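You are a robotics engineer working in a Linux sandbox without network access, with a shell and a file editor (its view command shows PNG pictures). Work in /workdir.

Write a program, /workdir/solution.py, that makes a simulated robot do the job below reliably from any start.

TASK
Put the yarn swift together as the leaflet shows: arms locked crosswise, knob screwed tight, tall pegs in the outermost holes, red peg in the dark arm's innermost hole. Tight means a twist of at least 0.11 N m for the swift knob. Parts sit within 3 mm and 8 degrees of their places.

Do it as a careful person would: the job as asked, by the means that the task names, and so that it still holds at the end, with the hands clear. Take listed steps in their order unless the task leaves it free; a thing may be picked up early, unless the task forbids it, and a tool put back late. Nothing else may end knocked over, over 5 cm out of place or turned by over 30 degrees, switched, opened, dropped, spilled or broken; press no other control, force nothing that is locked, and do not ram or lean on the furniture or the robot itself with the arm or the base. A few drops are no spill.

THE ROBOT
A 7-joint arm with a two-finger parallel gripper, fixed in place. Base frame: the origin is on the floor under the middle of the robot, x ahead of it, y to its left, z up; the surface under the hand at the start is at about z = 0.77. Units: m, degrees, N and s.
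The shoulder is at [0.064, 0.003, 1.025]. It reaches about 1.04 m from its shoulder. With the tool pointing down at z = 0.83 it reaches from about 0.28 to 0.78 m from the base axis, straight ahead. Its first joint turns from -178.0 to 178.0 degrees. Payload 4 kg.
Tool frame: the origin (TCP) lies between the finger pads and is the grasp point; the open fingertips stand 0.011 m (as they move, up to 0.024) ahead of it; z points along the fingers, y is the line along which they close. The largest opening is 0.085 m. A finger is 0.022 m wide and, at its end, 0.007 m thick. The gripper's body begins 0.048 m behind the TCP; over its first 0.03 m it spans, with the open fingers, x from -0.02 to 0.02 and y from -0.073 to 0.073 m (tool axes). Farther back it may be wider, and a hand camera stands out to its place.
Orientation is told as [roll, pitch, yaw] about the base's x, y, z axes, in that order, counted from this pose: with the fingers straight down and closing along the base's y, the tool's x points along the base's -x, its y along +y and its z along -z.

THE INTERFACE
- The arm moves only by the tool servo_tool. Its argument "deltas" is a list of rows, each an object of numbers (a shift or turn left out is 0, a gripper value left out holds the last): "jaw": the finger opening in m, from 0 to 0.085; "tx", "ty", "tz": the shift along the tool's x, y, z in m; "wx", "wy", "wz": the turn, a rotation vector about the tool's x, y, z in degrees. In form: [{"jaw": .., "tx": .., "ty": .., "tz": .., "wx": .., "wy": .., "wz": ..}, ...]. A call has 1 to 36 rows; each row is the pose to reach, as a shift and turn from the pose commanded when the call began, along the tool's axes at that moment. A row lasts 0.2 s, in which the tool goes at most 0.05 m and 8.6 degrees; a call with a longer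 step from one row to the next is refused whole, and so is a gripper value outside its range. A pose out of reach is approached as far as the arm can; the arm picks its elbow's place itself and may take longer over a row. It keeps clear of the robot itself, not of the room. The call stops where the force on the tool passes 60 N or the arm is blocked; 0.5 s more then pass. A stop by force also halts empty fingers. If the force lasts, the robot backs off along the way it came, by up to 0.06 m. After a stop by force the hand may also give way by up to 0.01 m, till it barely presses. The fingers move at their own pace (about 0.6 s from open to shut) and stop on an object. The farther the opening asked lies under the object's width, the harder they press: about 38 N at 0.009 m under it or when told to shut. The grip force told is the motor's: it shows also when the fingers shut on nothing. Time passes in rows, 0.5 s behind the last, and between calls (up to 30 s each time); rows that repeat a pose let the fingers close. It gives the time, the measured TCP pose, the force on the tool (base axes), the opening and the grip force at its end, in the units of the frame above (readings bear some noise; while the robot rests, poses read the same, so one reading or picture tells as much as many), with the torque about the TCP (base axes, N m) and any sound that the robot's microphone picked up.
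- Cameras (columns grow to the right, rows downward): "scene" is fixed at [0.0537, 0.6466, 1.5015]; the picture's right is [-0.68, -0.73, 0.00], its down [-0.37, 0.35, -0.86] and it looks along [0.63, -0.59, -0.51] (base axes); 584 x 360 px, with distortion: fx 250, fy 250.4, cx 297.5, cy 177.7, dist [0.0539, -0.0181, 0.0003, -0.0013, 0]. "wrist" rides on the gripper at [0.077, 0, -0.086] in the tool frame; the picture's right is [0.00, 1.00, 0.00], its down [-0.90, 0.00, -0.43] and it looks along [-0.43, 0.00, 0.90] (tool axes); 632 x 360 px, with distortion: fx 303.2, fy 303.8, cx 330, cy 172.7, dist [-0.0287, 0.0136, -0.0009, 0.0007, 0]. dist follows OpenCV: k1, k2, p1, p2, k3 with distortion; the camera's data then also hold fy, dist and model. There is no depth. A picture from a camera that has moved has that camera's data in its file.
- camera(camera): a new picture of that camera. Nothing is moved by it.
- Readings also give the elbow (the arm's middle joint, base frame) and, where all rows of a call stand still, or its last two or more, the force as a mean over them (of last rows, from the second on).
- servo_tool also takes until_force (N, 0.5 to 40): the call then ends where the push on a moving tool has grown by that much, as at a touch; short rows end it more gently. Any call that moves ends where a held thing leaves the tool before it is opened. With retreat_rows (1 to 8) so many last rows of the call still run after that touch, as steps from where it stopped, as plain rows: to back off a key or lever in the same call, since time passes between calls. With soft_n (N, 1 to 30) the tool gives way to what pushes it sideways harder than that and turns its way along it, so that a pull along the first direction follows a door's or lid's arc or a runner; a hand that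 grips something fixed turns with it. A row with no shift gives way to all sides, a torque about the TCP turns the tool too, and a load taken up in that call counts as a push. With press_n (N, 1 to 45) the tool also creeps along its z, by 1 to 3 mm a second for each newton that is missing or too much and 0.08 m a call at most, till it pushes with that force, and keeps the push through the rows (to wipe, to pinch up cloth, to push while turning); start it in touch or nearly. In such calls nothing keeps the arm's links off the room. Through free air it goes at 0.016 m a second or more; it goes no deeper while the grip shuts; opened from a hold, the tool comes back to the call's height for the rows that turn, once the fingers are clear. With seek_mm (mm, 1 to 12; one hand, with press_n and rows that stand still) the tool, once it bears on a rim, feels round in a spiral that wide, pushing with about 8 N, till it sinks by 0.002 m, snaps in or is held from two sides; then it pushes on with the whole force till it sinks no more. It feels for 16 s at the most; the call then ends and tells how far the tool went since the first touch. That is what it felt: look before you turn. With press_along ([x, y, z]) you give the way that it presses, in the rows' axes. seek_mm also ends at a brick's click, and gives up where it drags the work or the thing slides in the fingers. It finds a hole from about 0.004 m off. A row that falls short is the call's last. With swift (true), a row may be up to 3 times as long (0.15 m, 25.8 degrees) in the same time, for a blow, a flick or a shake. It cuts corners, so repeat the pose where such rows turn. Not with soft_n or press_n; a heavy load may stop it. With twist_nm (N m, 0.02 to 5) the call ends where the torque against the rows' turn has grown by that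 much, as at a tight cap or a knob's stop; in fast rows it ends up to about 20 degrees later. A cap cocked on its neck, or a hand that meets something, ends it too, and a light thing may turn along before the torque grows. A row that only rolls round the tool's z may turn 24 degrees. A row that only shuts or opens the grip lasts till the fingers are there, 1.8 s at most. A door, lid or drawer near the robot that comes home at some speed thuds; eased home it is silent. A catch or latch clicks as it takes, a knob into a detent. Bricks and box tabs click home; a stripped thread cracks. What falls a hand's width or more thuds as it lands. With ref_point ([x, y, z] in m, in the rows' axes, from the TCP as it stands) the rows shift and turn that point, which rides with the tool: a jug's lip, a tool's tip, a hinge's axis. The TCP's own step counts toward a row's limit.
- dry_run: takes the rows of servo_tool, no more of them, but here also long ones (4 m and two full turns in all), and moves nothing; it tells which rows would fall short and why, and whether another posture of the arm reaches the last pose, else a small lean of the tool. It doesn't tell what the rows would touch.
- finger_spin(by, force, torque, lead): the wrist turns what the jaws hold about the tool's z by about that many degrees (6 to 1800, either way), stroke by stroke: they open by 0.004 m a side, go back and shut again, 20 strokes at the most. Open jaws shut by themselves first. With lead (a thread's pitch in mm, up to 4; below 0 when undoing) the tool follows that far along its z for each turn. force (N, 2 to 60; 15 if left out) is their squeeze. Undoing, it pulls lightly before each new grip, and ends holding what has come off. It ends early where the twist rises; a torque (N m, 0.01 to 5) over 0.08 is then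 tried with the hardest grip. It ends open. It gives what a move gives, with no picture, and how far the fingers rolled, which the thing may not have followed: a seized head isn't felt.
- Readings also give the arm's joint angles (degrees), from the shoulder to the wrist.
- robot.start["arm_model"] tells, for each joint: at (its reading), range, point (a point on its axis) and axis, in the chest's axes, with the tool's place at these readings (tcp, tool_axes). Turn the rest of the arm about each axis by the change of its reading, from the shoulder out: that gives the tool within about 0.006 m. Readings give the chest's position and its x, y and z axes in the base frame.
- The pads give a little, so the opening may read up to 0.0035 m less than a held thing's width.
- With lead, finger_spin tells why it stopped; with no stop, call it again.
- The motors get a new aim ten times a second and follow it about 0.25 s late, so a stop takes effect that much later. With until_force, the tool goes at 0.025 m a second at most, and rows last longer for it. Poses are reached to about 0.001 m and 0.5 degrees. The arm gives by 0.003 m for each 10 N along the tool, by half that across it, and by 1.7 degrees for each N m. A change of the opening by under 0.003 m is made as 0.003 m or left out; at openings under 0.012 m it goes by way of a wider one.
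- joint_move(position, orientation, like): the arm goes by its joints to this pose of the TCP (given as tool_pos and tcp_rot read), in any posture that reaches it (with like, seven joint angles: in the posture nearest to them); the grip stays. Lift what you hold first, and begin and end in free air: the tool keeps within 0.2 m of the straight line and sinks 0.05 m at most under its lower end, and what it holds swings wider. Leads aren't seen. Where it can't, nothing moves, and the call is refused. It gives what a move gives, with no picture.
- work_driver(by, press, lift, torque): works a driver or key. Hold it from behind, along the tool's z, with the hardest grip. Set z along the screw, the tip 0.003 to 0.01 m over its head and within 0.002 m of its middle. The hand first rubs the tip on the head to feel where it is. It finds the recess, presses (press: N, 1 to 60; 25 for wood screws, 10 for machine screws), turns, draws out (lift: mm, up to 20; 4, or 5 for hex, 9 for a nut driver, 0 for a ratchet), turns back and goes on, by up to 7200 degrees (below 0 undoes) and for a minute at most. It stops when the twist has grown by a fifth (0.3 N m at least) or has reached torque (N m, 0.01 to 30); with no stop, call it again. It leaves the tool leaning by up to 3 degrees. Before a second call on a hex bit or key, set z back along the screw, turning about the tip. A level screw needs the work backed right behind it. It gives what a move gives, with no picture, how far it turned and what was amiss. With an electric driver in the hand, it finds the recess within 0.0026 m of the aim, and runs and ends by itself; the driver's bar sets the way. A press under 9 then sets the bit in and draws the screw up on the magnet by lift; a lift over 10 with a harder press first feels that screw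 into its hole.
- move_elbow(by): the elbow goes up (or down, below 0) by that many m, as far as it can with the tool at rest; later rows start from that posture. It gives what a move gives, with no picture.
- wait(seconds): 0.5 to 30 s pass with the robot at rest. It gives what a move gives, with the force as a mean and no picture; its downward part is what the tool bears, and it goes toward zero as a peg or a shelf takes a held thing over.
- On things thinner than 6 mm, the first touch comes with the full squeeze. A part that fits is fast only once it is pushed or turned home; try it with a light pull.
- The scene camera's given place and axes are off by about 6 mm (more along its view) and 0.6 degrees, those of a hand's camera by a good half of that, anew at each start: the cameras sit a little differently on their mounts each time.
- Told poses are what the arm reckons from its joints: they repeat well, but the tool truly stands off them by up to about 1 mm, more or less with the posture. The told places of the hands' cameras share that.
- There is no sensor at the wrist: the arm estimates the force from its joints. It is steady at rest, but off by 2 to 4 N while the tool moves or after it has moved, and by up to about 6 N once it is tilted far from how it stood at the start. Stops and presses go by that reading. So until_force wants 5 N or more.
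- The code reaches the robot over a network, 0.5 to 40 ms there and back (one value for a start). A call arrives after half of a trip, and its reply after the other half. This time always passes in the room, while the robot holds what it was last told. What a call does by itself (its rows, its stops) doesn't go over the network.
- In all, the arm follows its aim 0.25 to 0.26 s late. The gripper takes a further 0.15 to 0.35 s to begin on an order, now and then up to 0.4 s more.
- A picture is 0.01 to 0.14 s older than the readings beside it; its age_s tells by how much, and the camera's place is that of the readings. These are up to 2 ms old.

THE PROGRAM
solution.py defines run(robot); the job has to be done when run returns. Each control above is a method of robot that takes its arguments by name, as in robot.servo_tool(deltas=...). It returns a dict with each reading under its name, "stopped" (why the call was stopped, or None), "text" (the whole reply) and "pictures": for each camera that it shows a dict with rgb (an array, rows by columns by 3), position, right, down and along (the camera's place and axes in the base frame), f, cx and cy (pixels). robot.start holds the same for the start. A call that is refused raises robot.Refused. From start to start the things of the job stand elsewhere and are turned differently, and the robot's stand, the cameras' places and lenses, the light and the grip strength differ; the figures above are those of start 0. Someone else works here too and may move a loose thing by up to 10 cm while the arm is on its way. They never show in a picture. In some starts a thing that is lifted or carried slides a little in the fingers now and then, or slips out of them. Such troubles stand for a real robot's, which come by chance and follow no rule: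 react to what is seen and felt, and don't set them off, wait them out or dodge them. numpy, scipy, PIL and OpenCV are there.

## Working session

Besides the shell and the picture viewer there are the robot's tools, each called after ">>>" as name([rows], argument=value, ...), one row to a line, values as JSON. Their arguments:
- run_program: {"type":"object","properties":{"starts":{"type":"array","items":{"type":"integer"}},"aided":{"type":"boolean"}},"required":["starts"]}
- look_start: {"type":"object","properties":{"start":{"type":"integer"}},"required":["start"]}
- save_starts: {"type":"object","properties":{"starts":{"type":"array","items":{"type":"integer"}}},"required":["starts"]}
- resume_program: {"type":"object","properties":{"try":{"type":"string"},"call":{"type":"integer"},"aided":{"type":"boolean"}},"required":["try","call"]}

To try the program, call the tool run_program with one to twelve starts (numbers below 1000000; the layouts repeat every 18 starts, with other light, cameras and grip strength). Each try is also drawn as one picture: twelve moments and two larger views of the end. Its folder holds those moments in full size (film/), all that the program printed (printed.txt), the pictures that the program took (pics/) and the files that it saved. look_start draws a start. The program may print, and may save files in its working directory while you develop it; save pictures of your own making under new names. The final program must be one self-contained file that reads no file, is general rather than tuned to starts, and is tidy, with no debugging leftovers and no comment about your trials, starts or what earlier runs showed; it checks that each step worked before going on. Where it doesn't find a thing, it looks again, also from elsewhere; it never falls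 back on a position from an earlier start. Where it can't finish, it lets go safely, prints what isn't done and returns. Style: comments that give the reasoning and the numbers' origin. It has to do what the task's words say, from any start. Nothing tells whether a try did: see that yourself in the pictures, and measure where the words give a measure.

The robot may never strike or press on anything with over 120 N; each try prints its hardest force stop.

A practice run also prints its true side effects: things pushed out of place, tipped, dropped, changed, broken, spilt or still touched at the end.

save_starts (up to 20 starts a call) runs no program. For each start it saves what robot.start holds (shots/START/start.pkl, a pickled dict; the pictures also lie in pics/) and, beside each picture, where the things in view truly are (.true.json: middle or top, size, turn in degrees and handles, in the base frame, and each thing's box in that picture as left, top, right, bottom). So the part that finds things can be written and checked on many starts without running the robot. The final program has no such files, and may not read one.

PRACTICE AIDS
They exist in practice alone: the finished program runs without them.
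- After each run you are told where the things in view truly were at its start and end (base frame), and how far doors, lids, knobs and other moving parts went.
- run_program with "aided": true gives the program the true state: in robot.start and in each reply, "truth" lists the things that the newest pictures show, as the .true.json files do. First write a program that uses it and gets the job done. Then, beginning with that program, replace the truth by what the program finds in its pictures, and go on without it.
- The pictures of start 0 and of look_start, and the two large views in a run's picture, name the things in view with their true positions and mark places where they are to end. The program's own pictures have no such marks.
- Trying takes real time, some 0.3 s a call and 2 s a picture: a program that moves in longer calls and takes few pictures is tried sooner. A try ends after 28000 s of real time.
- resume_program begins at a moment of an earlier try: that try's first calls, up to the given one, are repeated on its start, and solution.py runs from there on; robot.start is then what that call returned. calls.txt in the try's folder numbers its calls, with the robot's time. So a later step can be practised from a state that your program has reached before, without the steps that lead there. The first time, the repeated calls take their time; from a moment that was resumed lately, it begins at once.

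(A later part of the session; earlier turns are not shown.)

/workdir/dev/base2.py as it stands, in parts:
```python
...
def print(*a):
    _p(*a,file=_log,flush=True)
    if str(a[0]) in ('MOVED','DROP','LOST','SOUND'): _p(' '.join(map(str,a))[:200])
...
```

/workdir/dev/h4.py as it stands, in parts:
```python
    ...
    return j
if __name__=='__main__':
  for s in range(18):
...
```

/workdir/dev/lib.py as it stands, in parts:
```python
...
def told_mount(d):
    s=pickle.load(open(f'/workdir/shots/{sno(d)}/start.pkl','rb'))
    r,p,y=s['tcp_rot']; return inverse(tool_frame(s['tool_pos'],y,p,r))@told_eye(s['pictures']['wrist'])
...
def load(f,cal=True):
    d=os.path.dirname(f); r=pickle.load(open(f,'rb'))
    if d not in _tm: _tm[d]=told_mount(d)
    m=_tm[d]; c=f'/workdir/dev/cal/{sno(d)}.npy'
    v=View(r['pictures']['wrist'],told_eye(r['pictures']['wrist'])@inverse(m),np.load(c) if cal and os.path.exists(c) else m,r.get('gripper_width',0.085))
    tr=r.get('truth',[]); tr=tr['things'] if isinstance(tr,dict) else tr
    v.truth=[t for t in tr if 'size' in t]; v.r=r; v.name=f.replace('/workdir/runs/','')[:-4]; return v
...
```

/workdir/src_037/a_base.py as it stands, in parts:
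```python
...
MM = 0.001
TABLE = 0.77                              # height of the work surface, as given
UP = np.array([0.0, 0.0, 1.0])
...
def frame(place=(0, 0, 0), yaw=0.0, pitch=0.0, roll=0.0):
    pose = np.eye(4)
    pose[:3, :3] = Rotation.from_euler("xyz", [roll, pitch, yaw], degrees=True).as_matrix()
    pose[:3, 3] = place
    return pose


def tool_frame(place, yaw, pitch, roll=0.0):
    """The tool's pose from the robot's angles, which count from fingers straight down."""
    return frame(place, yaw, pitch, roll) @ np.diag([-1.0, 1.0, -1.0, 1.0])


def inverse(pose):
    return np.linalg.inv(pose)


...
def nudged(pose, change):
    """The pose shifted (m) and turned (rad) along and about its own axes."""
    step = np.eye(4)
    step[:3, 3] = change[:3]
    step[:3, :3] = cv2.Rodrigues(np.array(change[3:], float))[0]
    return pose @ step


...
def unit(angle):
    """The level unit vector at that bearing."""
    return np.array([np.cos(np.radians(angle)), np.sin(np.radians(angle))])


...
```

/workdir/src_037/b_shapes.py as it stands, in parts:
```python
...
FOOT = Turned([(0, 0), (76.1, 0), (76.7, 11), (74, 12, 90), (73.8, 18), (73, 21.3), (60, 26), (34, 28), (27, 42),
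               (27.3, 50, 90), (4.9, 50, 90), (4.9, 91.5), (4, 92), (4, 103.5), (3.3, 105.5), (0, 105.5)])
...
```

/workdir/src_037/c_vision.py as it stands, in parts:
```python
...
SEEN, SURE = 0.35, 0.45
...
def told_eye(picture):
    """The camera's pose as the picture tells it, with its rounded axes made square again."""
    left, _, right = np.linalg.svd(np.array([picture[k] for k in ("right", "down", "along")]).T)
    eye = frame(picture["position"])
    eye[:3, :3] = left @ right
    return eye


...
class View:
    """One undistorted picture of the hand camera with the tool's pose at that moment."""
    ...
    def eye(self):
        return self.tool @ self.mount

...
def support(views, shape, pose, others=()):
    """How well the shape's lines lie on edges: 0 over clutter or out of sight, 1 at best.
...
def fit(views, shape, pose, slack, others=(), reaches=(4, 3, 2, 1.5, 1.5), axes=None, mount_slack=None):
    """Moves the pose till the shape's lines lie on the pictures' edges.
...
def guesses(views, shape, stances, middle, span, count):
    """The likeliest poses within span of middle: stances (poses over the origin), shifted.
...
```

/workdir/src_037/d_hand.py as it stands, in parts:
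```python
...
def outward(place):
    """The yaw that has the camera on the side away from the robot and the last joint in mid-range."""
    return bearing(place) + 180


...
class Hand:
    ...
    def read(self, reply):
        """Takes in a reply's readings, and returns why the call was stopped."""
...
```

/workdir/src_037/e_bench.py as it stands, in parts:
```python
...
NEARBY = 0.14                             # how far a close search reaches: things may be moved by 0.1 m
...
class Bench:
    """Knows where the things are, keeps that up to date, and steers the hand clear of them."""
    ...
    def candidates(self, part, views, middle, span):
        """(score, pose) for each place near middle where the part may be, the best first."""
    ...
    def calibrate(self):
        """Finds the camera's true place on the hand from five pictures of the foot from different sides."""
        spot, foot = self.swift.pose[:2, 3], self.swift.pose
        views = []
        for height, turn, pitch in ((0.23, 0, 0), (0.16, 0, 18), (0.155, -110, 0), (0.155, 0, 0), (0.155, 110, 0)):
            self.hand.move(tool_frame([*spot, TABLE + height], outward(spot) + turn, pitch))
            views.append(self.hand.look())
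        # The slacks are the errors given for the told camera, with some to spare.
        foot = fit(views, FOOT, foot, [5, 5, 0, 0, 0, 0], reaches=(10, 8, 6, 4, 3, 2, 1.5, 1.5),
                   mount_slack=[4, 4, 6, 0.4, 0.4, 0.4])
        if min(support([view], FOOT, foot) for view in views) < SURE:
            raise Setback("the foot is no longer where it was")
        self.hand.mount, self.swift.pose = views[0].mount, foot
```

```bash
cd /workdir && cat > dev/k0.py <<'E'
import sys,json,re; sys.path.insert(0,'/workdir/dev')
from lib import *
from PIL import Image
for s in (0,5,58,63):
    print(s, np.round(told_mount(f'/x_start{s}')[:3].ravel(),4).tolist())
M=told_mount('/x_start0')
def V(f,mount=None,jaw=0.085):
    p=json.load(open(f[:-4]+'.json')); p['rgb']=np.array(Image.open(f).convert('RGB'))
    v=View(p,told_eye(p)@inverse(M),M.copy() if mount is None else mount,jaw); v.name='....'+f.split('/')[-3]+'/'+f[-13:-10]; return v
def pics(d): return sorted(glob.glob(d+'/pics/*wrist.png'))[1:]
def calset(d,first=0):
    fs=pics(d); ps=[json.load(open(f[:-4]+'.json')) for f in fs]
    z=[(told_eye(p)@inverse(M))[2,3]-TABLE for p in ps]
    for k in range(first,len(z)-5):
        if np.allclose(z[k:k+5],[.23,.16,.155,.155,.155],atol=0.004): yield fs[k:k+5]
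def replay(fs):
    views=[V(f) for f in fs]; foot=frame([*views[3].tool[:2,3],TABLE])
    foot=fit(views,FOOT,foot,[5,5,0,0,0,0],reaches=(10,8,6,4,3,2,1.5,1.5),mount_slack=[4,4,6,.4,.4,.4])
    return views,foot
if __name__=='__main__':
    for d in sorted(glob.glob('/workdir/runs/0[23]*_start*')):
        for n,fs in enumerate(calset(d)):
            views,foot=replay(fs); sc=np.array([support([v],FOOT,foot) for v in views])
            print(d[14:],n,sc,f'min {sc.min():.2f} all {support(views,FOOT,foot):.2f}',np.round(foot[:2,3],4).tolist(),np.round((views[0].mount-M)[:3,3]*1000,1),flush=True)
E
python dev/k0.py
```

```text
0 [-0.0007, -0.9027, -0.4303, 0.0763, 1.0, -0.0005, -0.0006, 0.0005, 0.0003, -0.4303, 0.9027, -0.0863]
5 [-0.0009, -0.9025, -0.4307, 0.0771, 1.0, -0.0005, -0.0012, -0.0009, 0.0008, -0.4307, 0.9025, -0.0865]
58 [-0.0011, -0.9026, -0.4305, 0.0765, 1.0, -0.0014, 0.0004, -0.0004, -0.001, -0.4305, 0.9026, -0.0862]
63 [-0.0004, -0.9035, -0.4285, 0.0775, 1.0, -0.0001, -0.0007, -0.0006, 0.0006, -0.4285, 0.9035, -0.0858]
020_start10 0 [0.77 0.8  0.81 0.77 0.85] min 0.77 all 0.81 [0.5262, -0.0161] [ 4.1  3.5 -2.7]
020_start11 0 [0.78 0.76 0.79 0.78 0.82] min 0.76 all 0.79 [0.6418, 0.1008] [0.5 1.1 1.3]
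020_start4 0 [0.73 0.75 0.77 0.72 0.8 ] min 0.72 all 0.76 [0.6387, 0.0464] [-1.  -2.6 -1.4]
020_start5 0 [0.78 0.78 0.76 0.79 0.83] min 0.76 all 0.80 [0.6438, 0.081] [ 3.   3.  -6.2]
020_start6 0 [0.73 0.72 0.78 0.73 0.78] min 0.72 all 0.76 [0.532, 0.0952] [ 2.2  0.7 -1.6]
020_start7 0 [ 0.79  0.01 -0.04  0.02  0.06] min -0.04 all 0.18 [0.5078, 0.007] [ 2.2  0.  -3.1]
020_start7 1 [0.8  0.81 0.82 0.79 0.81] min 0.79 all 0.81 [0.5147, -0.0536] [ 1.7  1.9 -3. ]
020_start8 0 [0.76 0.74 0.72 0.74 0.8 ] min 0.72 all 0.76 [0.4933, -0.031] [-2.9  1.   0.5]
020_start9 0 [0.75 0.74 0.74 0.76 0.8 ] min 0.74 all 0.77 [0.4406, 0.0322] [-5.5 -2.6  5.3]
021_start12 0 [0.76 0.78 0.77 0.77 0.81] min 0.76 all 0.79 [0.4896, -0.0676] [-1.2  1.3  8.8]
021_start13 0 [0.77 0.77 0.78 0.79 0.85] min 0.77 all 0.80 [0.5292, 0.1881] [  3.9   0.5 -10.9]
021_start14 0 [0.8  0.79 0.8  0.8  0.84] min 0.79 all 0.82 [0.5134, 0.0581] [ 2.4 -1.8  0.9]
021_start15 0 [0.78 0.76 0.75 0.76 0.79] min 0.75 all 0.78 [0.5247, 0.0973] [ 0.8 -0.4  6. ]
021_start16 0 [0.77 0.79 0.78 0.8  0.83] min 0.77 all 0.80 [0.5017, 0.1173] [ 2.8  2.1 -5.3]
021_start17 0 [0.77 0.76 0.78 0.78 0.83] min 0.76 all 0.79 [0.584, 0.1554] [-2.1 -2.   0.1]
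021_start18 0 [0.79 0.78 0.79 0.77 0.84] min 0.77 all 0.80 [0.4388, -0.0223] [ 1.7 -0.   3.2]
021_start19 0 [0.78 0.78 0.75 0.79 0.8 ] min 0.75 all 0.79 [0.591, 0.0506] [ 2.1  1.1 -6.3]
021_start20 0 [0.71 0.71 0.77 0.72 0.82] min 0.71 all 0.75 [0.4575, 0.0951] [ 1.6  0.2 -3.1]
021_start21 0 [0.79 0.77 0.8  0.78 0.83] min 0.77 all 0.80 [0.5507, -0.0009] [-3.6 -1.8  5.2]
021_start22 0 [0.74 0.74 0.76 0.75 0.8 ] min 0.74 all 0.77 [0.6394, 0.0466] [ 0.   1.2 -3.3]
021_start5 0 [0.78 0.78 0.77 0.8  0.82] min 0.77 all 0.80 [0.6439, 0.0809] [ 3.1  2.3 -6.2]
022_start23 0 [0.78 0.78 0.78 0.79 0.84] min 0.78 all 0.80 [0.6427, 0.0821] [ 1.7 -2.6 -5.1]
022_start24 0 [0.74 0.76 0.77 0.75 0.8 ] min 0.74 all 0.77 [0.5332, 0.0963] [-0.8 -1.7 -3.9]
022_start25 0 [0.79 0.81 0.81 0.79 0.83] min 0.79 all 0.82 [0.5064, 0.0044] [-1.7 -1.4 -2.8]
022_start26 0 [0.78 0.76 0.74 0.78 0.83] min 0.74 all 0.79 [0.493, -0.0323] [-0.6  3.1 -1.7]
022_start27 0 [0.79 0.8  0.81 0.81 0.83] min 0.79 all 0.82 [0.4393, 0.0327] [-1.5 -2.2  3.3]
022_start28 0 [0.78 0.78 0.78 0.78 0.84] min 0.78 all 0.80 [0.5265, -0.0154] [-0.5 -1.6  1.5]
022_start29 0 [0.75 0.76 0.78 0.79 0.83] min 0.75 all 0.79 [0.6418, 0.1007] [ 0.6 -0.3 -1.8]
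022_start30 0 [0.75 0.74 0.76 0.75 0.79] min 0.74 all 0.77 [0.4907, -0.0655] [ 1.3  3.8 -2. ]
023_start23 0 [0.77 0.78 0.79 0.79 0.84] min 0.77 all 0.80 [0.6426, 0.082] [ 1.9 -2.2 -5.1]
023_start24 0 [0.74 0.74 0.78 0.76 0.82] min 0.74 all 0.77 [0.5333, 0.0963] [-0.8 -1.7 -3.8]
024_start23 0 [0.78 0.78 0.79 0.79 0.83] min 0.78 all 0.80 [0.6426, 0.082] [ 1.7 -2.4 -5.1]
024_start25 0 [0.8  0.8  0.82 0.78 0.82] min 0.78 all 0.81 [0.5064, 0.0044] [-2.  -1.1 -2.7]
024_start26 0 [0.77 0.76 0.74 0.77 0.83] min 0.74 all 0.78 [0.4929, -0.0324] [-1.1  2.9 -1.9]
024_start27 0 [0.8  0.79 0.82 0.81 0.83] min 0.79 all 0.82 [0.4392, 0.0328] [-1.4 -1.7  3.4]
025_start1 0 [0.8  0.79 0.77 0.8  0.8 ] min 0.77 all 0.80 [0.591, 0.0499] [-0.2  1.4 -1. ]
025_start10 0 [0.75 0.8  0.81 0.77 0.85] min 0.75 all 0.80 [0.5261, -0.0161] [ 4.3  4.  -2.6]
025_start14 0 [0.81 0.78 0.8  0.81 0.85] min 0.78 all 0.82 [0.5134, 0.0581] [ 2.4 -1.5  0.9]
025_start22 0 [0.74 0.74 0.77 0.73 0.78] min 0.73 all 0.76 [0.6395, 0.0464] [-0.2  1.2 -3.4]
025_start3 0 [0.75 0.73 0.74 0.75 0.78] min 0.73 all 0.76 [0.5504, -0.0036] [-2.  -0.3  5.1]
025_start6 0 [0.72 0.74 0.78 0.74 0.78] min 0.72 all 0.76 [0.5321, 0.0952] [ 2.5  0.7 -1.5]
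026_start31 0 [0.76 0.75 0.78 0.78 0.83] min 0.75 all 0.79 [0.5286, 0.188] [ 0.6 -2.1 -0.8]
026_start32 0 [0.77 0.77 0.8  0.8  0.83] min 0.77 all 0.80 [0.5132, 0.058] [ 2.9  3.3 -5.7]
026_start33 0 [0.78 0.76 0.78 0.79 0.8 ] min 0.76 all 0.79 [0.5241, 0.0986] [-0.3 -0.2 -4. ]
026_start34 0 [0.76 0.76 0.73 0.76 0.79] min 0.73 all 0.77 [0.5018, 0.1168] [ 4.   1.5 -8.6]
026_start35 0 [0.74 0.74 0.76 0.75 0.81] min 0.74 all 0.77 [0.5844, 0.1562] [ 4.1  1.  -5.4]
026_start36 0 [0.78 0.77 0.78 0.77 0.83] min 0.77 all 0.79 [0.4371, -0.0219] [ 1.4  3.4 -1.2]
026_start37 0 [0.82 0.79 0.78 0.81 0.82] min 0.78 all 0.81 [0.5895, 0.0517] [2.1 1.6 7.1]
026_start38 0 [0.71 0.74 0.78 0.73 0.81] min 0.71 all 0.76 [0.4579, 0.0963] [-4.1  1.9  0.7]
026_start39 0 [0.76 0.75 0.78 0.75 0.81] min 0.75 all 0.78 [0.5515, -0.0018] [-5.5  0.4  6.4]
027_start31 0 [0.76 0.75 0.78 0.77 0.84] min 0.75 all 0.79 [0.5286, 0.1881] [ 0.6 -1.5 -0.9]
027_start35 0 [0.74 0.74 0.76 0.77 0.81] min 0.74 all 0.77 [0.5844, 0.1563] [ 3.6  0.8 -5.4]
027_start39 0 [0.78 0.75 0.77 0.76 0.81] min 0.75 all 0.78 [0.5515, -0.0018] [-5.4  0.5  6.4]
028_start14 0 [0.8  0.79 0.8  0.8  0.84] min 0.79 all 0.82 [0.5135, 0.0581] [ 2.7 -1.6  0.9]
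028_start31 0 [0.77 0.75 0.77 0.77 0.84] min 0.75 all 0.79 [0.5286, 0.188] [ 0.6 -2.  -0.8]
028_start35 0 [0.74 0.73 0.77 0.76 0.79] min 0.73 all 0.77 [0.5844, 0.1562] [ 4.   1.3 -5.5]
028_start39 0 [0.77 0.75 0.77 0.76 0.8 ] min 0.75 all 0.78 [0.5515, -0.0018] [-5.3  0.3  6.4]
029_start13 0 [0.78 0.78 0.77 0.78 0.85] min 0.77 all 0.80 [0.5291, 0.1881] [  4.1   0.3 -10.9]
029_start2 0 [0.73 0.75 0.8  0.76 0.84] min 0.73 all 0.78 [0.459, 0.0952] [-3.8 -0.4  0.5]
029_start7 0 [0.79 0.8  0.81 0.79 0.83] min 0.79 all 0.81 [0.5069, 0.0041] [ 1.   2.6 -3.2]
030_start13 0 [0.78 0.76 0.79 0.78 0.85] min 0.76 all 0.80 [0.5291, 0.188] [  4.6   0.7 -10.7]
031_start13 0 [0.78 0.78 0.78 0.78 0.85] min 0.78 all 0.80 [0.5293, 0.1881] [  4.    0.7 -10.9]
031_start31 0 [0.77 0.76 0.78 0.78 0.84] min 0.76 all 0.79 [0.5286, 0.188] [ 0.7 -2.  -0.7]
031_start5 0 [0.79 0.79 0.77 0.8  0.82] min 0.77 all 0.80 [0.6439, 0.0809] [ 3.1  2.4 -6.3]
032_start13 0 [0.78 0.78 0.78 0.78 0.85] min 0.78 all 0.80 [0.5293, 0.188] [  4.3   0.4 -10.7]
032_start31 0 [0.77 0.75 0.76 0.78 0.84] min 0.75 all 0.79 [0.5286, 0.188] [ 0.6 -2.1 -0.8]
032_start5 0 [0.77 0.77 0.77 0.79 0.83] min 0.77 all 0.79 [0.6439, 0.081] [ 2.6  2.1 -6.5]
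032_start9 0 [0.75 0.73 0.75 0.75 0.8 ] min 0.73 all 0.76 [0.4406, 0.0322] [-5.2 -2.   5.2]
033_start40 0 [0.71 0.71 0.72 0.72 0.77] min 0.71 all 0.73 [0.64, 0.0469] [ 1.6  1.2 -1.9]
033_start41 0 [0.74 0.74 0.77 0.78 0.8 ] min 0.74 all 0.77 [0.6443, 0.0814] [-1.8  2.8  0.2]
033_start42 0 [0.77 0.76 0.8  0.77 0.79] min 0.76 all 0.78 [0.5335, 0.0972] [0.4 1.7 0.4]
033_start43 0 [0.77 0.76 0.76 0.76 0.81] min 0.76 all 0.78 [0.5057, 0.0028] [-1.6 -2.5  3.1]
033_start44 0 [0.75 0.76 0.75 0.76 0.83] min 0.75 all 0.78 [0.4949, -0.0316] [ 1.3 -1.2 -2.1]
033_start45 0 [0.76 0.75 0.77 0.78 0.83] min 0.75 all 0.79 [0.4396, 0.0326] [1.2 1.7 1.8]
033_start46 0 [0.76 0.75 0.78 0.76 0.83] min 0.75 all 0.79 [0.5276, -0.0163] [ 1.1 -1.2 -3.6]
033_start47 0 [0.74 0.74 0.75 0.78 0.79] min 0.74 all 0.77 [0.6424, 0.1025] [-2.6 -0.3  4.2]
033_start48 0 [0.78 0.77 0.76 0.75 0.81] min 0.75 all 0.78 [0.4893, -0.0663] [ 1.1  2.7 -3.6]
035_start12 0 [0.76 0.77 0.79 0.77 0.82] min 0.76 all 0.79 [0.4894, -0.0676] [-1.1  0.5  8.9]
035_start15 0 [ 0.77 -0.01 -0.04 -0.06 -0.07] min -0.07 all 0.13 [0.5231, 0.0972] [-1.  -1.   5.8]
035_start15 1 [0.8  0.78 0.79 0.8  0.84] min 0.78 all 0.81 [0.5296, 0.0001] [1.  0.3 6. ]
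035_start3 0 [0.74 0.73 0.75 0.75 0.78] min 0.73 all 0.76 [0.5504, -0.0036] [-1.9 -0.4  5.2]
035_start5 0 [0.78 0.77 0.77 0.8  0.82] min 0.77 all 0.79 [0.644, 0.0809] [ 3.   2.1 -6.3]
037_start49 0 [0.8  0.79 0.79 0.81 0.86] min 0.79 all 0.82 [0.529, 0.1879] [ 1.6  0.2 -5.4]
037_start50 0 [0.79 0.77 0.79 0.81 0.84] min 0.77 all 0.81 [0.5139, 0.0578] [ 0.5 -3.   2.2]
037_start51 0 [0.79 0.76 0.78 0.8  0.79] min 0.76 all 0.79 [0.5262, 0.0978] [ 0.9  0.9 -0.2]
037_start52 0 [0.73 0.72 0.73 0.75 0.8 ] min 0.72 all 0.75 [0.502, 0.1168] [2.5 0.9 2.4]
037_start53 0 [0.75 0.73 0.76 0.76 0.81] min 0.73 all 0.77 [0.5849, 0.1563] [-0.4  0.1 -0.3]
037_start54 0 [0.79 0.8  0.78 0.79 0.83] min 0.78 all 0.81 [0.4384, -0.0232] [-4.2 -2.1  8.5]
037_start55 0 [0.79 0.8  0.76 0.8  0.82] min 0.76 all 0.80 [0.5906, 0.052] [-1.3 -1.7 -5.5]
037_start56 0 [0.72 0.76 0.78 0.73 0.81] min 0.72 all 0.77 [0.4589, 0.0957] [0.5 0.2 0.2]
037_start57 0 [0.78 0.77 0.78 0.77 0.81] min 0.77 all 0.79 [0.5504, -0.0017] [-1.5  3.4  3.6]
037_start66 0 [0.74 0.73 0.76 0.74 0.8 ] min 0.73 all 0.76 [0.4919, -0.068] [-0.9 -0.1  2.8]
039_start58 0 [0.74 0.74 0.77 0.72 0.79] min 0.72 all 0.76 [0.6396, 0.0457] [ 1.2 -0.6 -3.3]
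039_start59 0 [0.76 0.77 0.75 0.79 0.81] min 0.75 all 0.78 [0.6442, 0.0803] [-3.7  3.1  0.8]
039_start60 0 [0.72 0.73 0.77 0.73 0.78] min 0.72 all 0.75 [0.5321, 0.0952] [ 1.3 -0.4 -3.4]
039_start61 0 [0.77 0.8  0.8  0.77 0.84] min 0.77 all 0.80 [0.5054, 0.003] [ 5.4  5.5 -2.3]
039_start62 0 [ 0.75  0.05 -0.02  0.03  0.12] min -0.02 all 0.20 [0.4955, -0.0279] [-0.6 -1.8  0.3]
039_start62 1 [0.77 0.76 0.76 0.76 0.81] min 0.76 all 0.78 [0.4917, -0.0828] [-3.3  3.   0.2]
039_start63 0 [0.78 0.75 0.09 0.78 0.12] min 0.09 all 0.52 [0.448, 0.0369] [ 4.1 -2.9 -4. ]
039_start63 1 [0.78 0.78 0.13 0.81 0.17] min 0.13 all 0.54 [0.4454, 0.0349] [ 1.8 -1.  -3.9]
039_start63 2 [0.77 0.77 0.16 0.78 0.27] min 0.16 all 0.56 [0.4444, 0.0343] [-0.7  0.4 -4.4]
039_start63 3 [0.78 0.77 0.12 0.8  0.17] min 0.12 all 0.54 [0.4455, 0.0351] [ 1.6 -0.8 -4.3]
039_start63 4 [0.78 0.78 0.14 0.79 0.18] min 0.14 all 0.54 [0.445, 0.0351] [ 0.8 -0.8 -4.2]
039_start64 0 [0.75 0.77 0.79 0.76 0.83] min 0.75 all 0.79 [0.5276, -0.0157] [ 2.  -0.2  2.3]
039_start65 0 [0.77 0.78 0.77 0.79 0.82] min 0.77 all 0.79 [0.641, 0.1025] [-5.1 -1.8  9.8]
```

```bash
cd /workdir && cat > dev/k1.py <<'E'
from k0 import *
d='/workdir/runs/039_start63'
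for fs in calset(d):
    views=[V(f) for f in fs]; spot=views[3].tool[:2,3]
    t0=time.time()
    ap=np.array([guesses([v],FOOT,[frame(TABLE*UP)],spot,0.04,1)[0][:2,3] for v in views])
    print('spot',np.round(spot,4).tolist(),'apparent - true mm',np.round((ap-[.440,.033])*1000,1).tolist(),f'{time.time()-t0:.1f}s')
    foot=fit(views,FOOT,frame([.440,.033,TABLE]),[5,5,0,0,0,0],reaches=(24,16,12,10,8,6,4,3,2,1.5,1.5),mount_slack=[4,4,6,.4,.4,.4])
    sc=np.array([support([v],FOOT,foot) for v in views]); dm=inverse(M)@views[0].mount
    print(sc,np.round(foot[:2,3],4).tolist(),dm[:3,3]*1000,Rotation.from_matrix(dm[:3,:3]).as_rotvec(degrees=True))
E
cd dev && python k1.py | tail -10
```

```text
spot [0.4495, 0.0383] apparent - true mm [[7.4, 3.2], [7.7, 1.7], [1.1, -9.8], [7.8, 2.0], [-3.8, 5.3]] 0.4s
[0.79 0.8  0.79 0.8  0.82] [0.4403, 0.0318] [ 1.09  5.68 -2.63] [-0.39  0.38 -0.08]
spot [0.4495, 0.0377] apparent - true mm [[7.3, 2.5], [7.7, 2.9], [1.1, -8.7], [6.1, 3.0], [-3.9, 4.7]] 0.3s
[0.78 0.79 0.79 0.8  0.81] [0.4402, 0.0318] [ 1.96  5.3  -2.77] [-0.49  0.15  0.15]
spot [0.4495, 0.0374] apparent - true mm [[7.3, 2.2], [7.7, 2.6], [1.1, -9.0], [7.8, 2.7], [-3.9, 4.4]] 0.3s
[0.78 0.78 0.79 0.78 0.82] [0.4402, 0.0319] [ 1.76  6.25 -2.54] [-0.28  0.19  0.06]
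spot [0.4492, 0.0377] apparent - true mm [[7.1, 2.6], [7.5, 2.9], [0.9, -8.7], [5.9, 3.1], [-4.1, 4.7]] 0.3s
[0.79 0.79 0.8  0.8  0.83] [0.4402, 0.0318] [ 1.82  5.44 -2.71] [-0.46  0.19  0.15]
spot [0.4493, 0.0373] apparent - true mm [[7.1, 2.2], [7.5, 2.5], [0.9, -9.1], [7.6, 2.6], [-4.1, 4.3]] 0.4s
[0.78 0.79 0.79 0.8  0.83] [0.4403, 0.0317] [ 1.84  5.55 -2.75] [-0.43  0.2  -0.04]
```

```bash
cd /workdir && python - <<'E'
p='src/e_bench.py'; s=open(p).read()
old=s[s.index("        spot, foot = self.swift.pose[:2, 3], self.swift.pose\n        views = []"):s.index("        if min(support([view], FOOT, foot)")]
new='''        spot, views = self.swift.pose[:2, 3], []
        for height, turn, pitch in ((0.23, 0, 0), (0.16, 0, 18), (0.155, -110, 0), (0.155, 0, 0), (0.155, 110, 0)):
            self.hand.move(tool_frame([*spot, TABLE + height], outward(spot) + turn, pitch))
            views.append(self.hand.look())
        # The told camera can be off by more than a fit reaches. That error turns with the hand, so
        # where the foot seems to be in each picture gives a first value for both it and the foot's place.
        seems = [guesses([view], FOOT, [frame(TABLE * UP)], spot, 0.04, 1)[0][:2, 3] for view in views]
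        effects = np.vstack([np.c_[np.eye(2), -view.tool[:2, :2]] for view in views])
        place, error = np.split(np.linalg.lstsq(effects, np.concatenate(seems), rcond=None)[0], 2)
        for view in views:
            view.mount = frame([*error, 0]) @ view.mount
        # The slacks are the errors given for the told camera, with some to spare.
        foot = fit(views, FOOT, frame([*place, TABLE]), [5, 5, 0, 0, 0, 0], reaches=(10, 8, 6, 4, 3, 2, 1.5, 1.5),
                   mount_slack=[4, 4, 6, 0.4, 0.4, 0.4])
'''
open(p,'w').write(s.replace(old,new))
E
cat > dev/k2.py <<'E'
import sys,io,contextlib
with contextlib.redirect_stdout(io.StringIO()):
    from k0 import *
class FakeHand:
    held=None
    def __init__(s,views): s.v=list(views); s.mount=views[0].mount
    def move(s,*a,**k): pass
    def look(s): return s.v.pop(0)
def newcal(fs,mount,spot):
    b=Bench(FakeHand([V(f,mount.copy()) for f in fs])); b.swift.pose=frame([*spot,TABLE])
    try: b.calibrate()
    except Setback: return None
    return b.hand.mount,b.swift.pose
def oldcal(fs,mount,spot):
    views=[V(f,mount.copy()) for f in fs]
    foot=fit(views,FOOT,frame([*spot,TABLE]),[5,5,0,0,0,0],reaches=(10,8,6,4,3,2,1.5,1.5),mount_slack=[4,4,6,.4,.4,.4])
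    return (views[0].mount,foot) if min(support([v],FOOT,foot) for v in views)>=SURE else None
def diff(a,b):
    # how differently the two mounts see points at the fingertips and 10 cm under them (mm)
    out=[]
    for z in (0.02,0.12):
        p=np.array([0,0,z]); ray=inverse(a)[:3]@[*p,1]; r=b[:3,:3]@ray; q=b[:3,3]+r*(z-b[2,3])/r[2]; out.append(np.linalg.norm(q-p)*1000)
    return np.array(out)
if __name__=='__main__':
    rng=np.random.default_rng(int(sys.argv[1]))
    D=sorted(glob.glob('/workdir/runs/03[379]_start*'))[int(sys.argv[1])::2]
    for d in D:
        fs=list(calset(d))[-1]; spot=V(fs[3]).tool[:2,3]
        n,o=newcal(fs,M,spot),oldcal(fs,M,spot)
        line=f"{d[14:]} new {n is not None} old {o is not None} "+(f"diff {diff(n[0],o[0])}" if n and o else '')
        for size in (8,14,20):
            a=rng.uniform(0,360); e=np.r_[unit(a)*size*MM,rng.choice([-1,1])*rng.uniform(6,16)*MM,np.radians(rng.normal(0,.4,3))]
            m=nudged(n[0],e); sp=guesses([V(fs[0],m)],FOOT,[frame(TABLE*UP)],spot,0.05,1)[0][:2,3]
            n2,o2=newcal(fs,m,sp),oldcal(fs,m,sp)
            line+=f" | {size}mm z{e[2]*1000:+.0f}: new {diff(n[0],n2[0]) if n2 else 'FAIL'} old {'ok' if o2 else 'FAIL'}"
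        print(line,flush=True)
E
cd dev && (OMP_NUM_THREADS=1 python k2.py 0 > k2_0.txt & OMP_NUM_THREADS=1 python k2.py 1 > k2_1.txt; wait); cat k2_0.txt k2_1.txt
```

```text
033_start40 new True old True diff [0.01 0.  ] | 8mm z+6: new [0.01 0.01] old ok | 14mm z-13: new [0.03 0.  ] old FAIL | 20mm z-6: new [0.01 0.  ] old FAIL
033_start42 new True old True diff [0.01 0.  ] | 8mm z+9: new [0.04 0.01] old FAIL | 14mm z+12: new [0.03 0.  ] old FAIL | 20mm z+13: new [0.04 0.01] old FAIL
033_start44 new True old True diff [0. 0.] | 8mm z+9: new [0.05 0.01] old ok | 14mm z+12: new [0.08 0.02] old FAIL | 20mm z-8: new [0.12 0.02] old FAIL
033_start46 new True old True diff [0. 0.] | 8mm z+8: new [0.03 0.01] old ok | 14mm z+14: new [0.05 0.01] old FAIL | 20mm z-7: new [0.03 0.01] old FAIL
033_start48 new True old True diff [0. 0.] | 8mm z+10: new [0.08 0.01] old FAIL | 14mm z+16: new [0.05 0.01] old FAIL | 20mm z+11: new [0.03 0.01] old FAIL
037_start50 new True old True diff [0. 0.] | 8mm z+13: new [0.01 0.  ] old ok | 14mm z+6: new [0.04 0.01] old FAIL | 20mm z+16: new [0.01 0.  ] old FAIL
037_start52 new True old True diff [0.02 0.  ] | 8mm z+15: new [0.02 0.01] old FAIL | 14mm z+6: new [0.06 0.01] old FAIL | 20mm z-14: new [0.04 0.01] old FAIL
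037_start54 new True old True diff [0.01 0.  ] | 8mm z-7: new [0.06 0.01] old FAIL | 14mm z+8: new [0.01 0.01] old FAIL | 20mm z-12: new [0.01 0.  ] old FAIL
037_start56 new True old True diff [0. 0.] | 8mm z-12: new [0.07 0.01] old ok | 14mm z+14: new [0.   0.01] old FAIL | 20mm z+10: new [0.06 0.01] old FAIL
037_start66 new True old True diff [0. 0.] | 8mm z+13: new [0.02 0.  ] old FAIL | 14mm z-7: new [0.   0.02] old FAIL | 20mm z+14: new [0.05 0.01] old FAIL
039_start59 new True old True diff [0.01 0.  ] | 8mm z-9: new [0.05 0.01] old FAIL | 14mm z+14: new [0. 0.] old FAIL | 20mm z+8: new [0.03 0.01] old FAIL
039_start61 new True old True diff [0.02 0.  ] | 8mm z+10: new [0.01 0.  ] old FAIL | 14mm z+11: new [0.06 0.01] old FAIL | 20mm z+14: new [0.05 0.01] old FAIL
039_start63 new True old False  | 8mm z-8: new [0.05 0.01] old ok | 14mm z+11: new [0.06 0.01] old FAIL | 20mm z+7: new [0.05 0.02] old FAIL
039_start65 new True old True diff [0.02 0.01] | 8mm z+14: new [0.04 0.01] old ok | 14mm z-12: new [0.09 0.02] old FAIL | 20mm z+13: new [0.02 0.  ] old FAIL
033_start41 new True old True diff [0.01 0.  ] | 8mm z+7: new [0.03 0.01] old ok | 14mm z+10: new [0.01 0.  ] old FAIL | 20mm z+14: new [0.02 0.01] old FAIL
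033_start43 new True old True diff [0. 0.] | 8mm z-8: new [0.02 0.  ] old FAIL | 14mm z-16: new [0.02 0.  ] old FAIL | 20mm z+16: new [0.05 0.01] old FAIL
033_start45 new True old True diff [0.01 0.  ] | 8mm z-15: new [0.04 0.02] old FAIL | 14mm z+12: new [0.05 0.01] old FAIL | 20mm z+11: new [0. 0.] old FAIL
033_start47 new True old True diff [0. 0.] | 8mm z+14: new [0.04 0.01] old ok | 14mm z-15: new [0.04 0.01] old FAIL | 20mm z+12: new [0.04 0.01] old FAIL
037_start49 new True old True diff [0. 0.] | 8mm z+14: new [0.04 0.01] old FAIL | 14mm z+10: new [0.03 0.01] old FAIL | 20mm z+15: new [0.01 0.  ] old FAIL
037_start51 new True old True diff [0. 0.] | 8mm z+14: new [0.02 0.01] old FAIL | 14mm z+13: new [0.02 0.01] old FAIL | 20mm z-10: new [0.05 0.01] old FAIL
037_start53 new True old True diff [0. 0.] | 8mm z+10: new [0.01 0.01] old ok | 14mm z+11: new [0.07 0.03] old FAIL | 20mm z-9: new [0.02 0.01] old FAIL
037_start55 new True old True diff [0.02 0.  ] | 8mm z-10: new [0.02 0.  ] old ok | 14mm z+10: new [0.06 0.02] old FAIL | 20mm z+9: new [0.06 0.01] old FAIL
037_start57 new True old True diff [0.01 0.  ] | 8mm z+14: new [0.03 0.  ] old ok | 14mm z+11: new [0.07 0.02] old FAIL | 20mm z+14: new [0.02 0.01] old FAIL
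039_start58 new True old True diff [0. 0.] | 8mm z+16: new [0.02 0.  ] old FAIL | 14mm z+8: new [0.05 0.02] old FAIL | 20mm z+16: new [0.03 0.01] old FAIL
039_start60 new True old True diff [0. 0.] | 8mm z-15: new [0.07 0.02] old ok | 14mm z-12: new [0.02 0.01] old FAIL | 20mm z-16: new [0.04 0.01] old FAIL
039_start62 new True old True diff [0.01 0.  ] | 8mm z-15: new [0.09 0.03] old ok | 14mm z-14: new [0.05 0.01] old FAIL | 20mm z+10: new [0.08 0.02] old FAIL
039_start64 new True old True diff [0. 0.] | 8mm z-10: new [0.04 0.01] old ok | 14mm z+12: new [0. 0.] old FAIL | 20mm z+11: new [0.02 0.01] old FAIL
```

```bash
cd /workdir && cat > dev/k3.py <<'E'
from k2 import *
rng=np.random.default_rng(int(sys.argv[1])+7)
for d in sorted(glob.glob('/workdir/runs/03[79]_start*'))[int(sys.argv[1])::2]:
    fs=next(calset(d)); allp=pics(d); k=allp.index(fs[0])
    fl=list(calset(d))[-1]; true_m,_=newcal(fl,M,V(fl[3]).tool[:2,3]); spot=V(fs[3]).tool[:2,3]
    line=f'{d[14:]} k{k}'
    for size,z in ((0,0),(12,-16),(12,16)):
        m=nudged(true_m,np.r_[unit(rng.uniform(0,360))*size*MM,z*MM,np.radians(rng.normal(0,.4,3))*bool(size)])
        b=Bench(FakeHand([V(fs[0],m)])); wide=[V(f,m) for f in allp[:3]]; close=[V(f,m) for f in allp[k-3:k]]
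        w=b.candidates(b.swift,wide,np.array([.55,0]),.6); c=b.candidates(b.swift,close,spot,NEARBY)
        rank=[i for i,(s,p) in enumerate(w) if np.linalg.norm(p[:2,3]-spot)<0.04]
        line+=f" | {size},{z}: wide "+(f"#{rank[0]} {w[rank[0]][0]:.2f}" if rank else 'MISS')+" close "+(f"{c[0][0]:.2f} off {np.linalg.norm(c[0][1][:2,3]-spot)*1000:.0f}" if c else 'MISS')
    print(line,flush=True)
E
cd dev && (OMP_NUM_THREADS=1 python k3.py 0 > k3_0.txt & OMP_NUM_THREADS=1 python k3.py 1 > k3_1.txt; wait); cat k3_0.txt k3_1.txt
```

```text
037_start49 k6 | 0,0: wide #0 0.79 close 0.82 off 1 | 12,-16: wide #1 0.62 close 0.43 off 15 | 12,16: wide #0 0.38 close 0.55 off 9
037_start51 k6 | 0,0: wide #0 0.72 close 0.81 off 3 | 12,-16: wide #0 0.52 close 0.42 off 11 | 12,16: wide #0 0.64 close 0.54 off 14
037_start53 k6 | 0,0: wide #0 0.71 close 0.78 off 1 | 12,-16: wide #0 0.42 close 0.44 off 14 | 12,16: wide #0 0.57 close 0.56 off 16
037_start55 k6 | 0,0: wide #0 0.75 close 0.79 off 6 | 12,-16: wide #0 0.53 close 0.46 off 5 | 12,16: wide #0 0.39 close 0.51 off 3
037_start57 k6 | 0,0: wide #0 0.70 close 0.77 off 1 | 12,-16: wide #0 0.56 close 0.42 off 9 | 12,16: wide #0 0.57 close 0.56 off 10
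039_start58 k6 | 0,0: wide #0 0.71 close 0.78 off 3 | 12,-16: wide #1 0.46 close 0.41 off 18 | 12,16: wide #0 0.47 close 0.54 off 18
039_start60 k6 | 0,0: wide #0 0.73 close 0.77 off 3 | 12,-16: wide #0 0.52 close 0.45 off 13 | 12,16: wide #2 0.38 close 0.54 off 12
039_start62 k6 | 0,0: wide #0 0.73 close 0.74 off 5 | 12,-16: wide #0 0.68 close 0.47 off 15 | 12,16: wide #0 0.47 close 0.52 off 8
039_start64 k6 | 0,0: wide #0 0.75 close 0.77 off 4 | 12,-16: wide #1 0.41 close 0.44 off 15 | 12,16: wide #0 0.62 close 0.54 off 12
037_start50 k6 | 0,0: wide #0 0.78 close 0.81 off 3 | 12,-16: wide #0 0.49 close 0.44 off 11 | 12,16: wide #0 0.58 close 0.55 off 10
037_start52 k6 | 0,0: wide #0 0.73 close 0.76 off 4 | 12,-16: wide #0 0.68 close 0.43 off 5 | 12,16: wide #0 0.38 close 0.53 off 12
037_start54 k6 | 0,0: wide #0 0.76 close 0.78 off 1 | 12,-16: wide #0 0.68 close 0.46 off 17 | 12,16: wide #0 0.40 close 0.57 off 9
037_start56 k6 | 0,0: wide #0 0.79 close 0.79 off 1 | 12,-16: wide #0 0.51 close 0.43 off 10 | 12,16: wide #0 0.42 close 0.52 off 11
037_start66 k6 | 0,0: wide #0 0.72 close 0.73 off 2 | 12,-16: wide #0 0.52 close 0.43 off 6 | 12,16: wide #0 0.43 close 0.55 off 13
039_start59 k6 | 0,0: wide #0 0.63 close 0.77 off 5 | 12,-16: wide #0 0.42 close 0.38 off 14 | 12,16: wide #0 0.50 close 0.50 off 15
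039_start61 k6 | 0,0: wide #0 0.79 close 0.80 off 8 | 12,-16: wide #0 0.63 close 0.44 off 5 | 12,16: wide MISS close 0.55 off 18
039_start63 k6 | 0,0: wide #0 0.78 close 0.79 off 11 | 12,-16: wide #0 0.67 close 0.45 off 23 | 12,16: wide #0 0.48 close 0.58 off 17
039_start65 k6 | 0,0: wide #0 0.76 close 0.79 off 5 | 12,-16: wide #0 0.55 close 0.38 off 1 | 12,16: wide #0 0.48 close 0.53 off 7
```

```bash
cd /workdir && python - <<'E'
import cv2,numpy as np
ims=[cv2.imread(f'runs/039_start{s}/film.png')[600:1000] for s in (61,62,64)]
cv2.imwrite('dev/v.png',np.vstack(ims))
E
```

```text
(no output)
```

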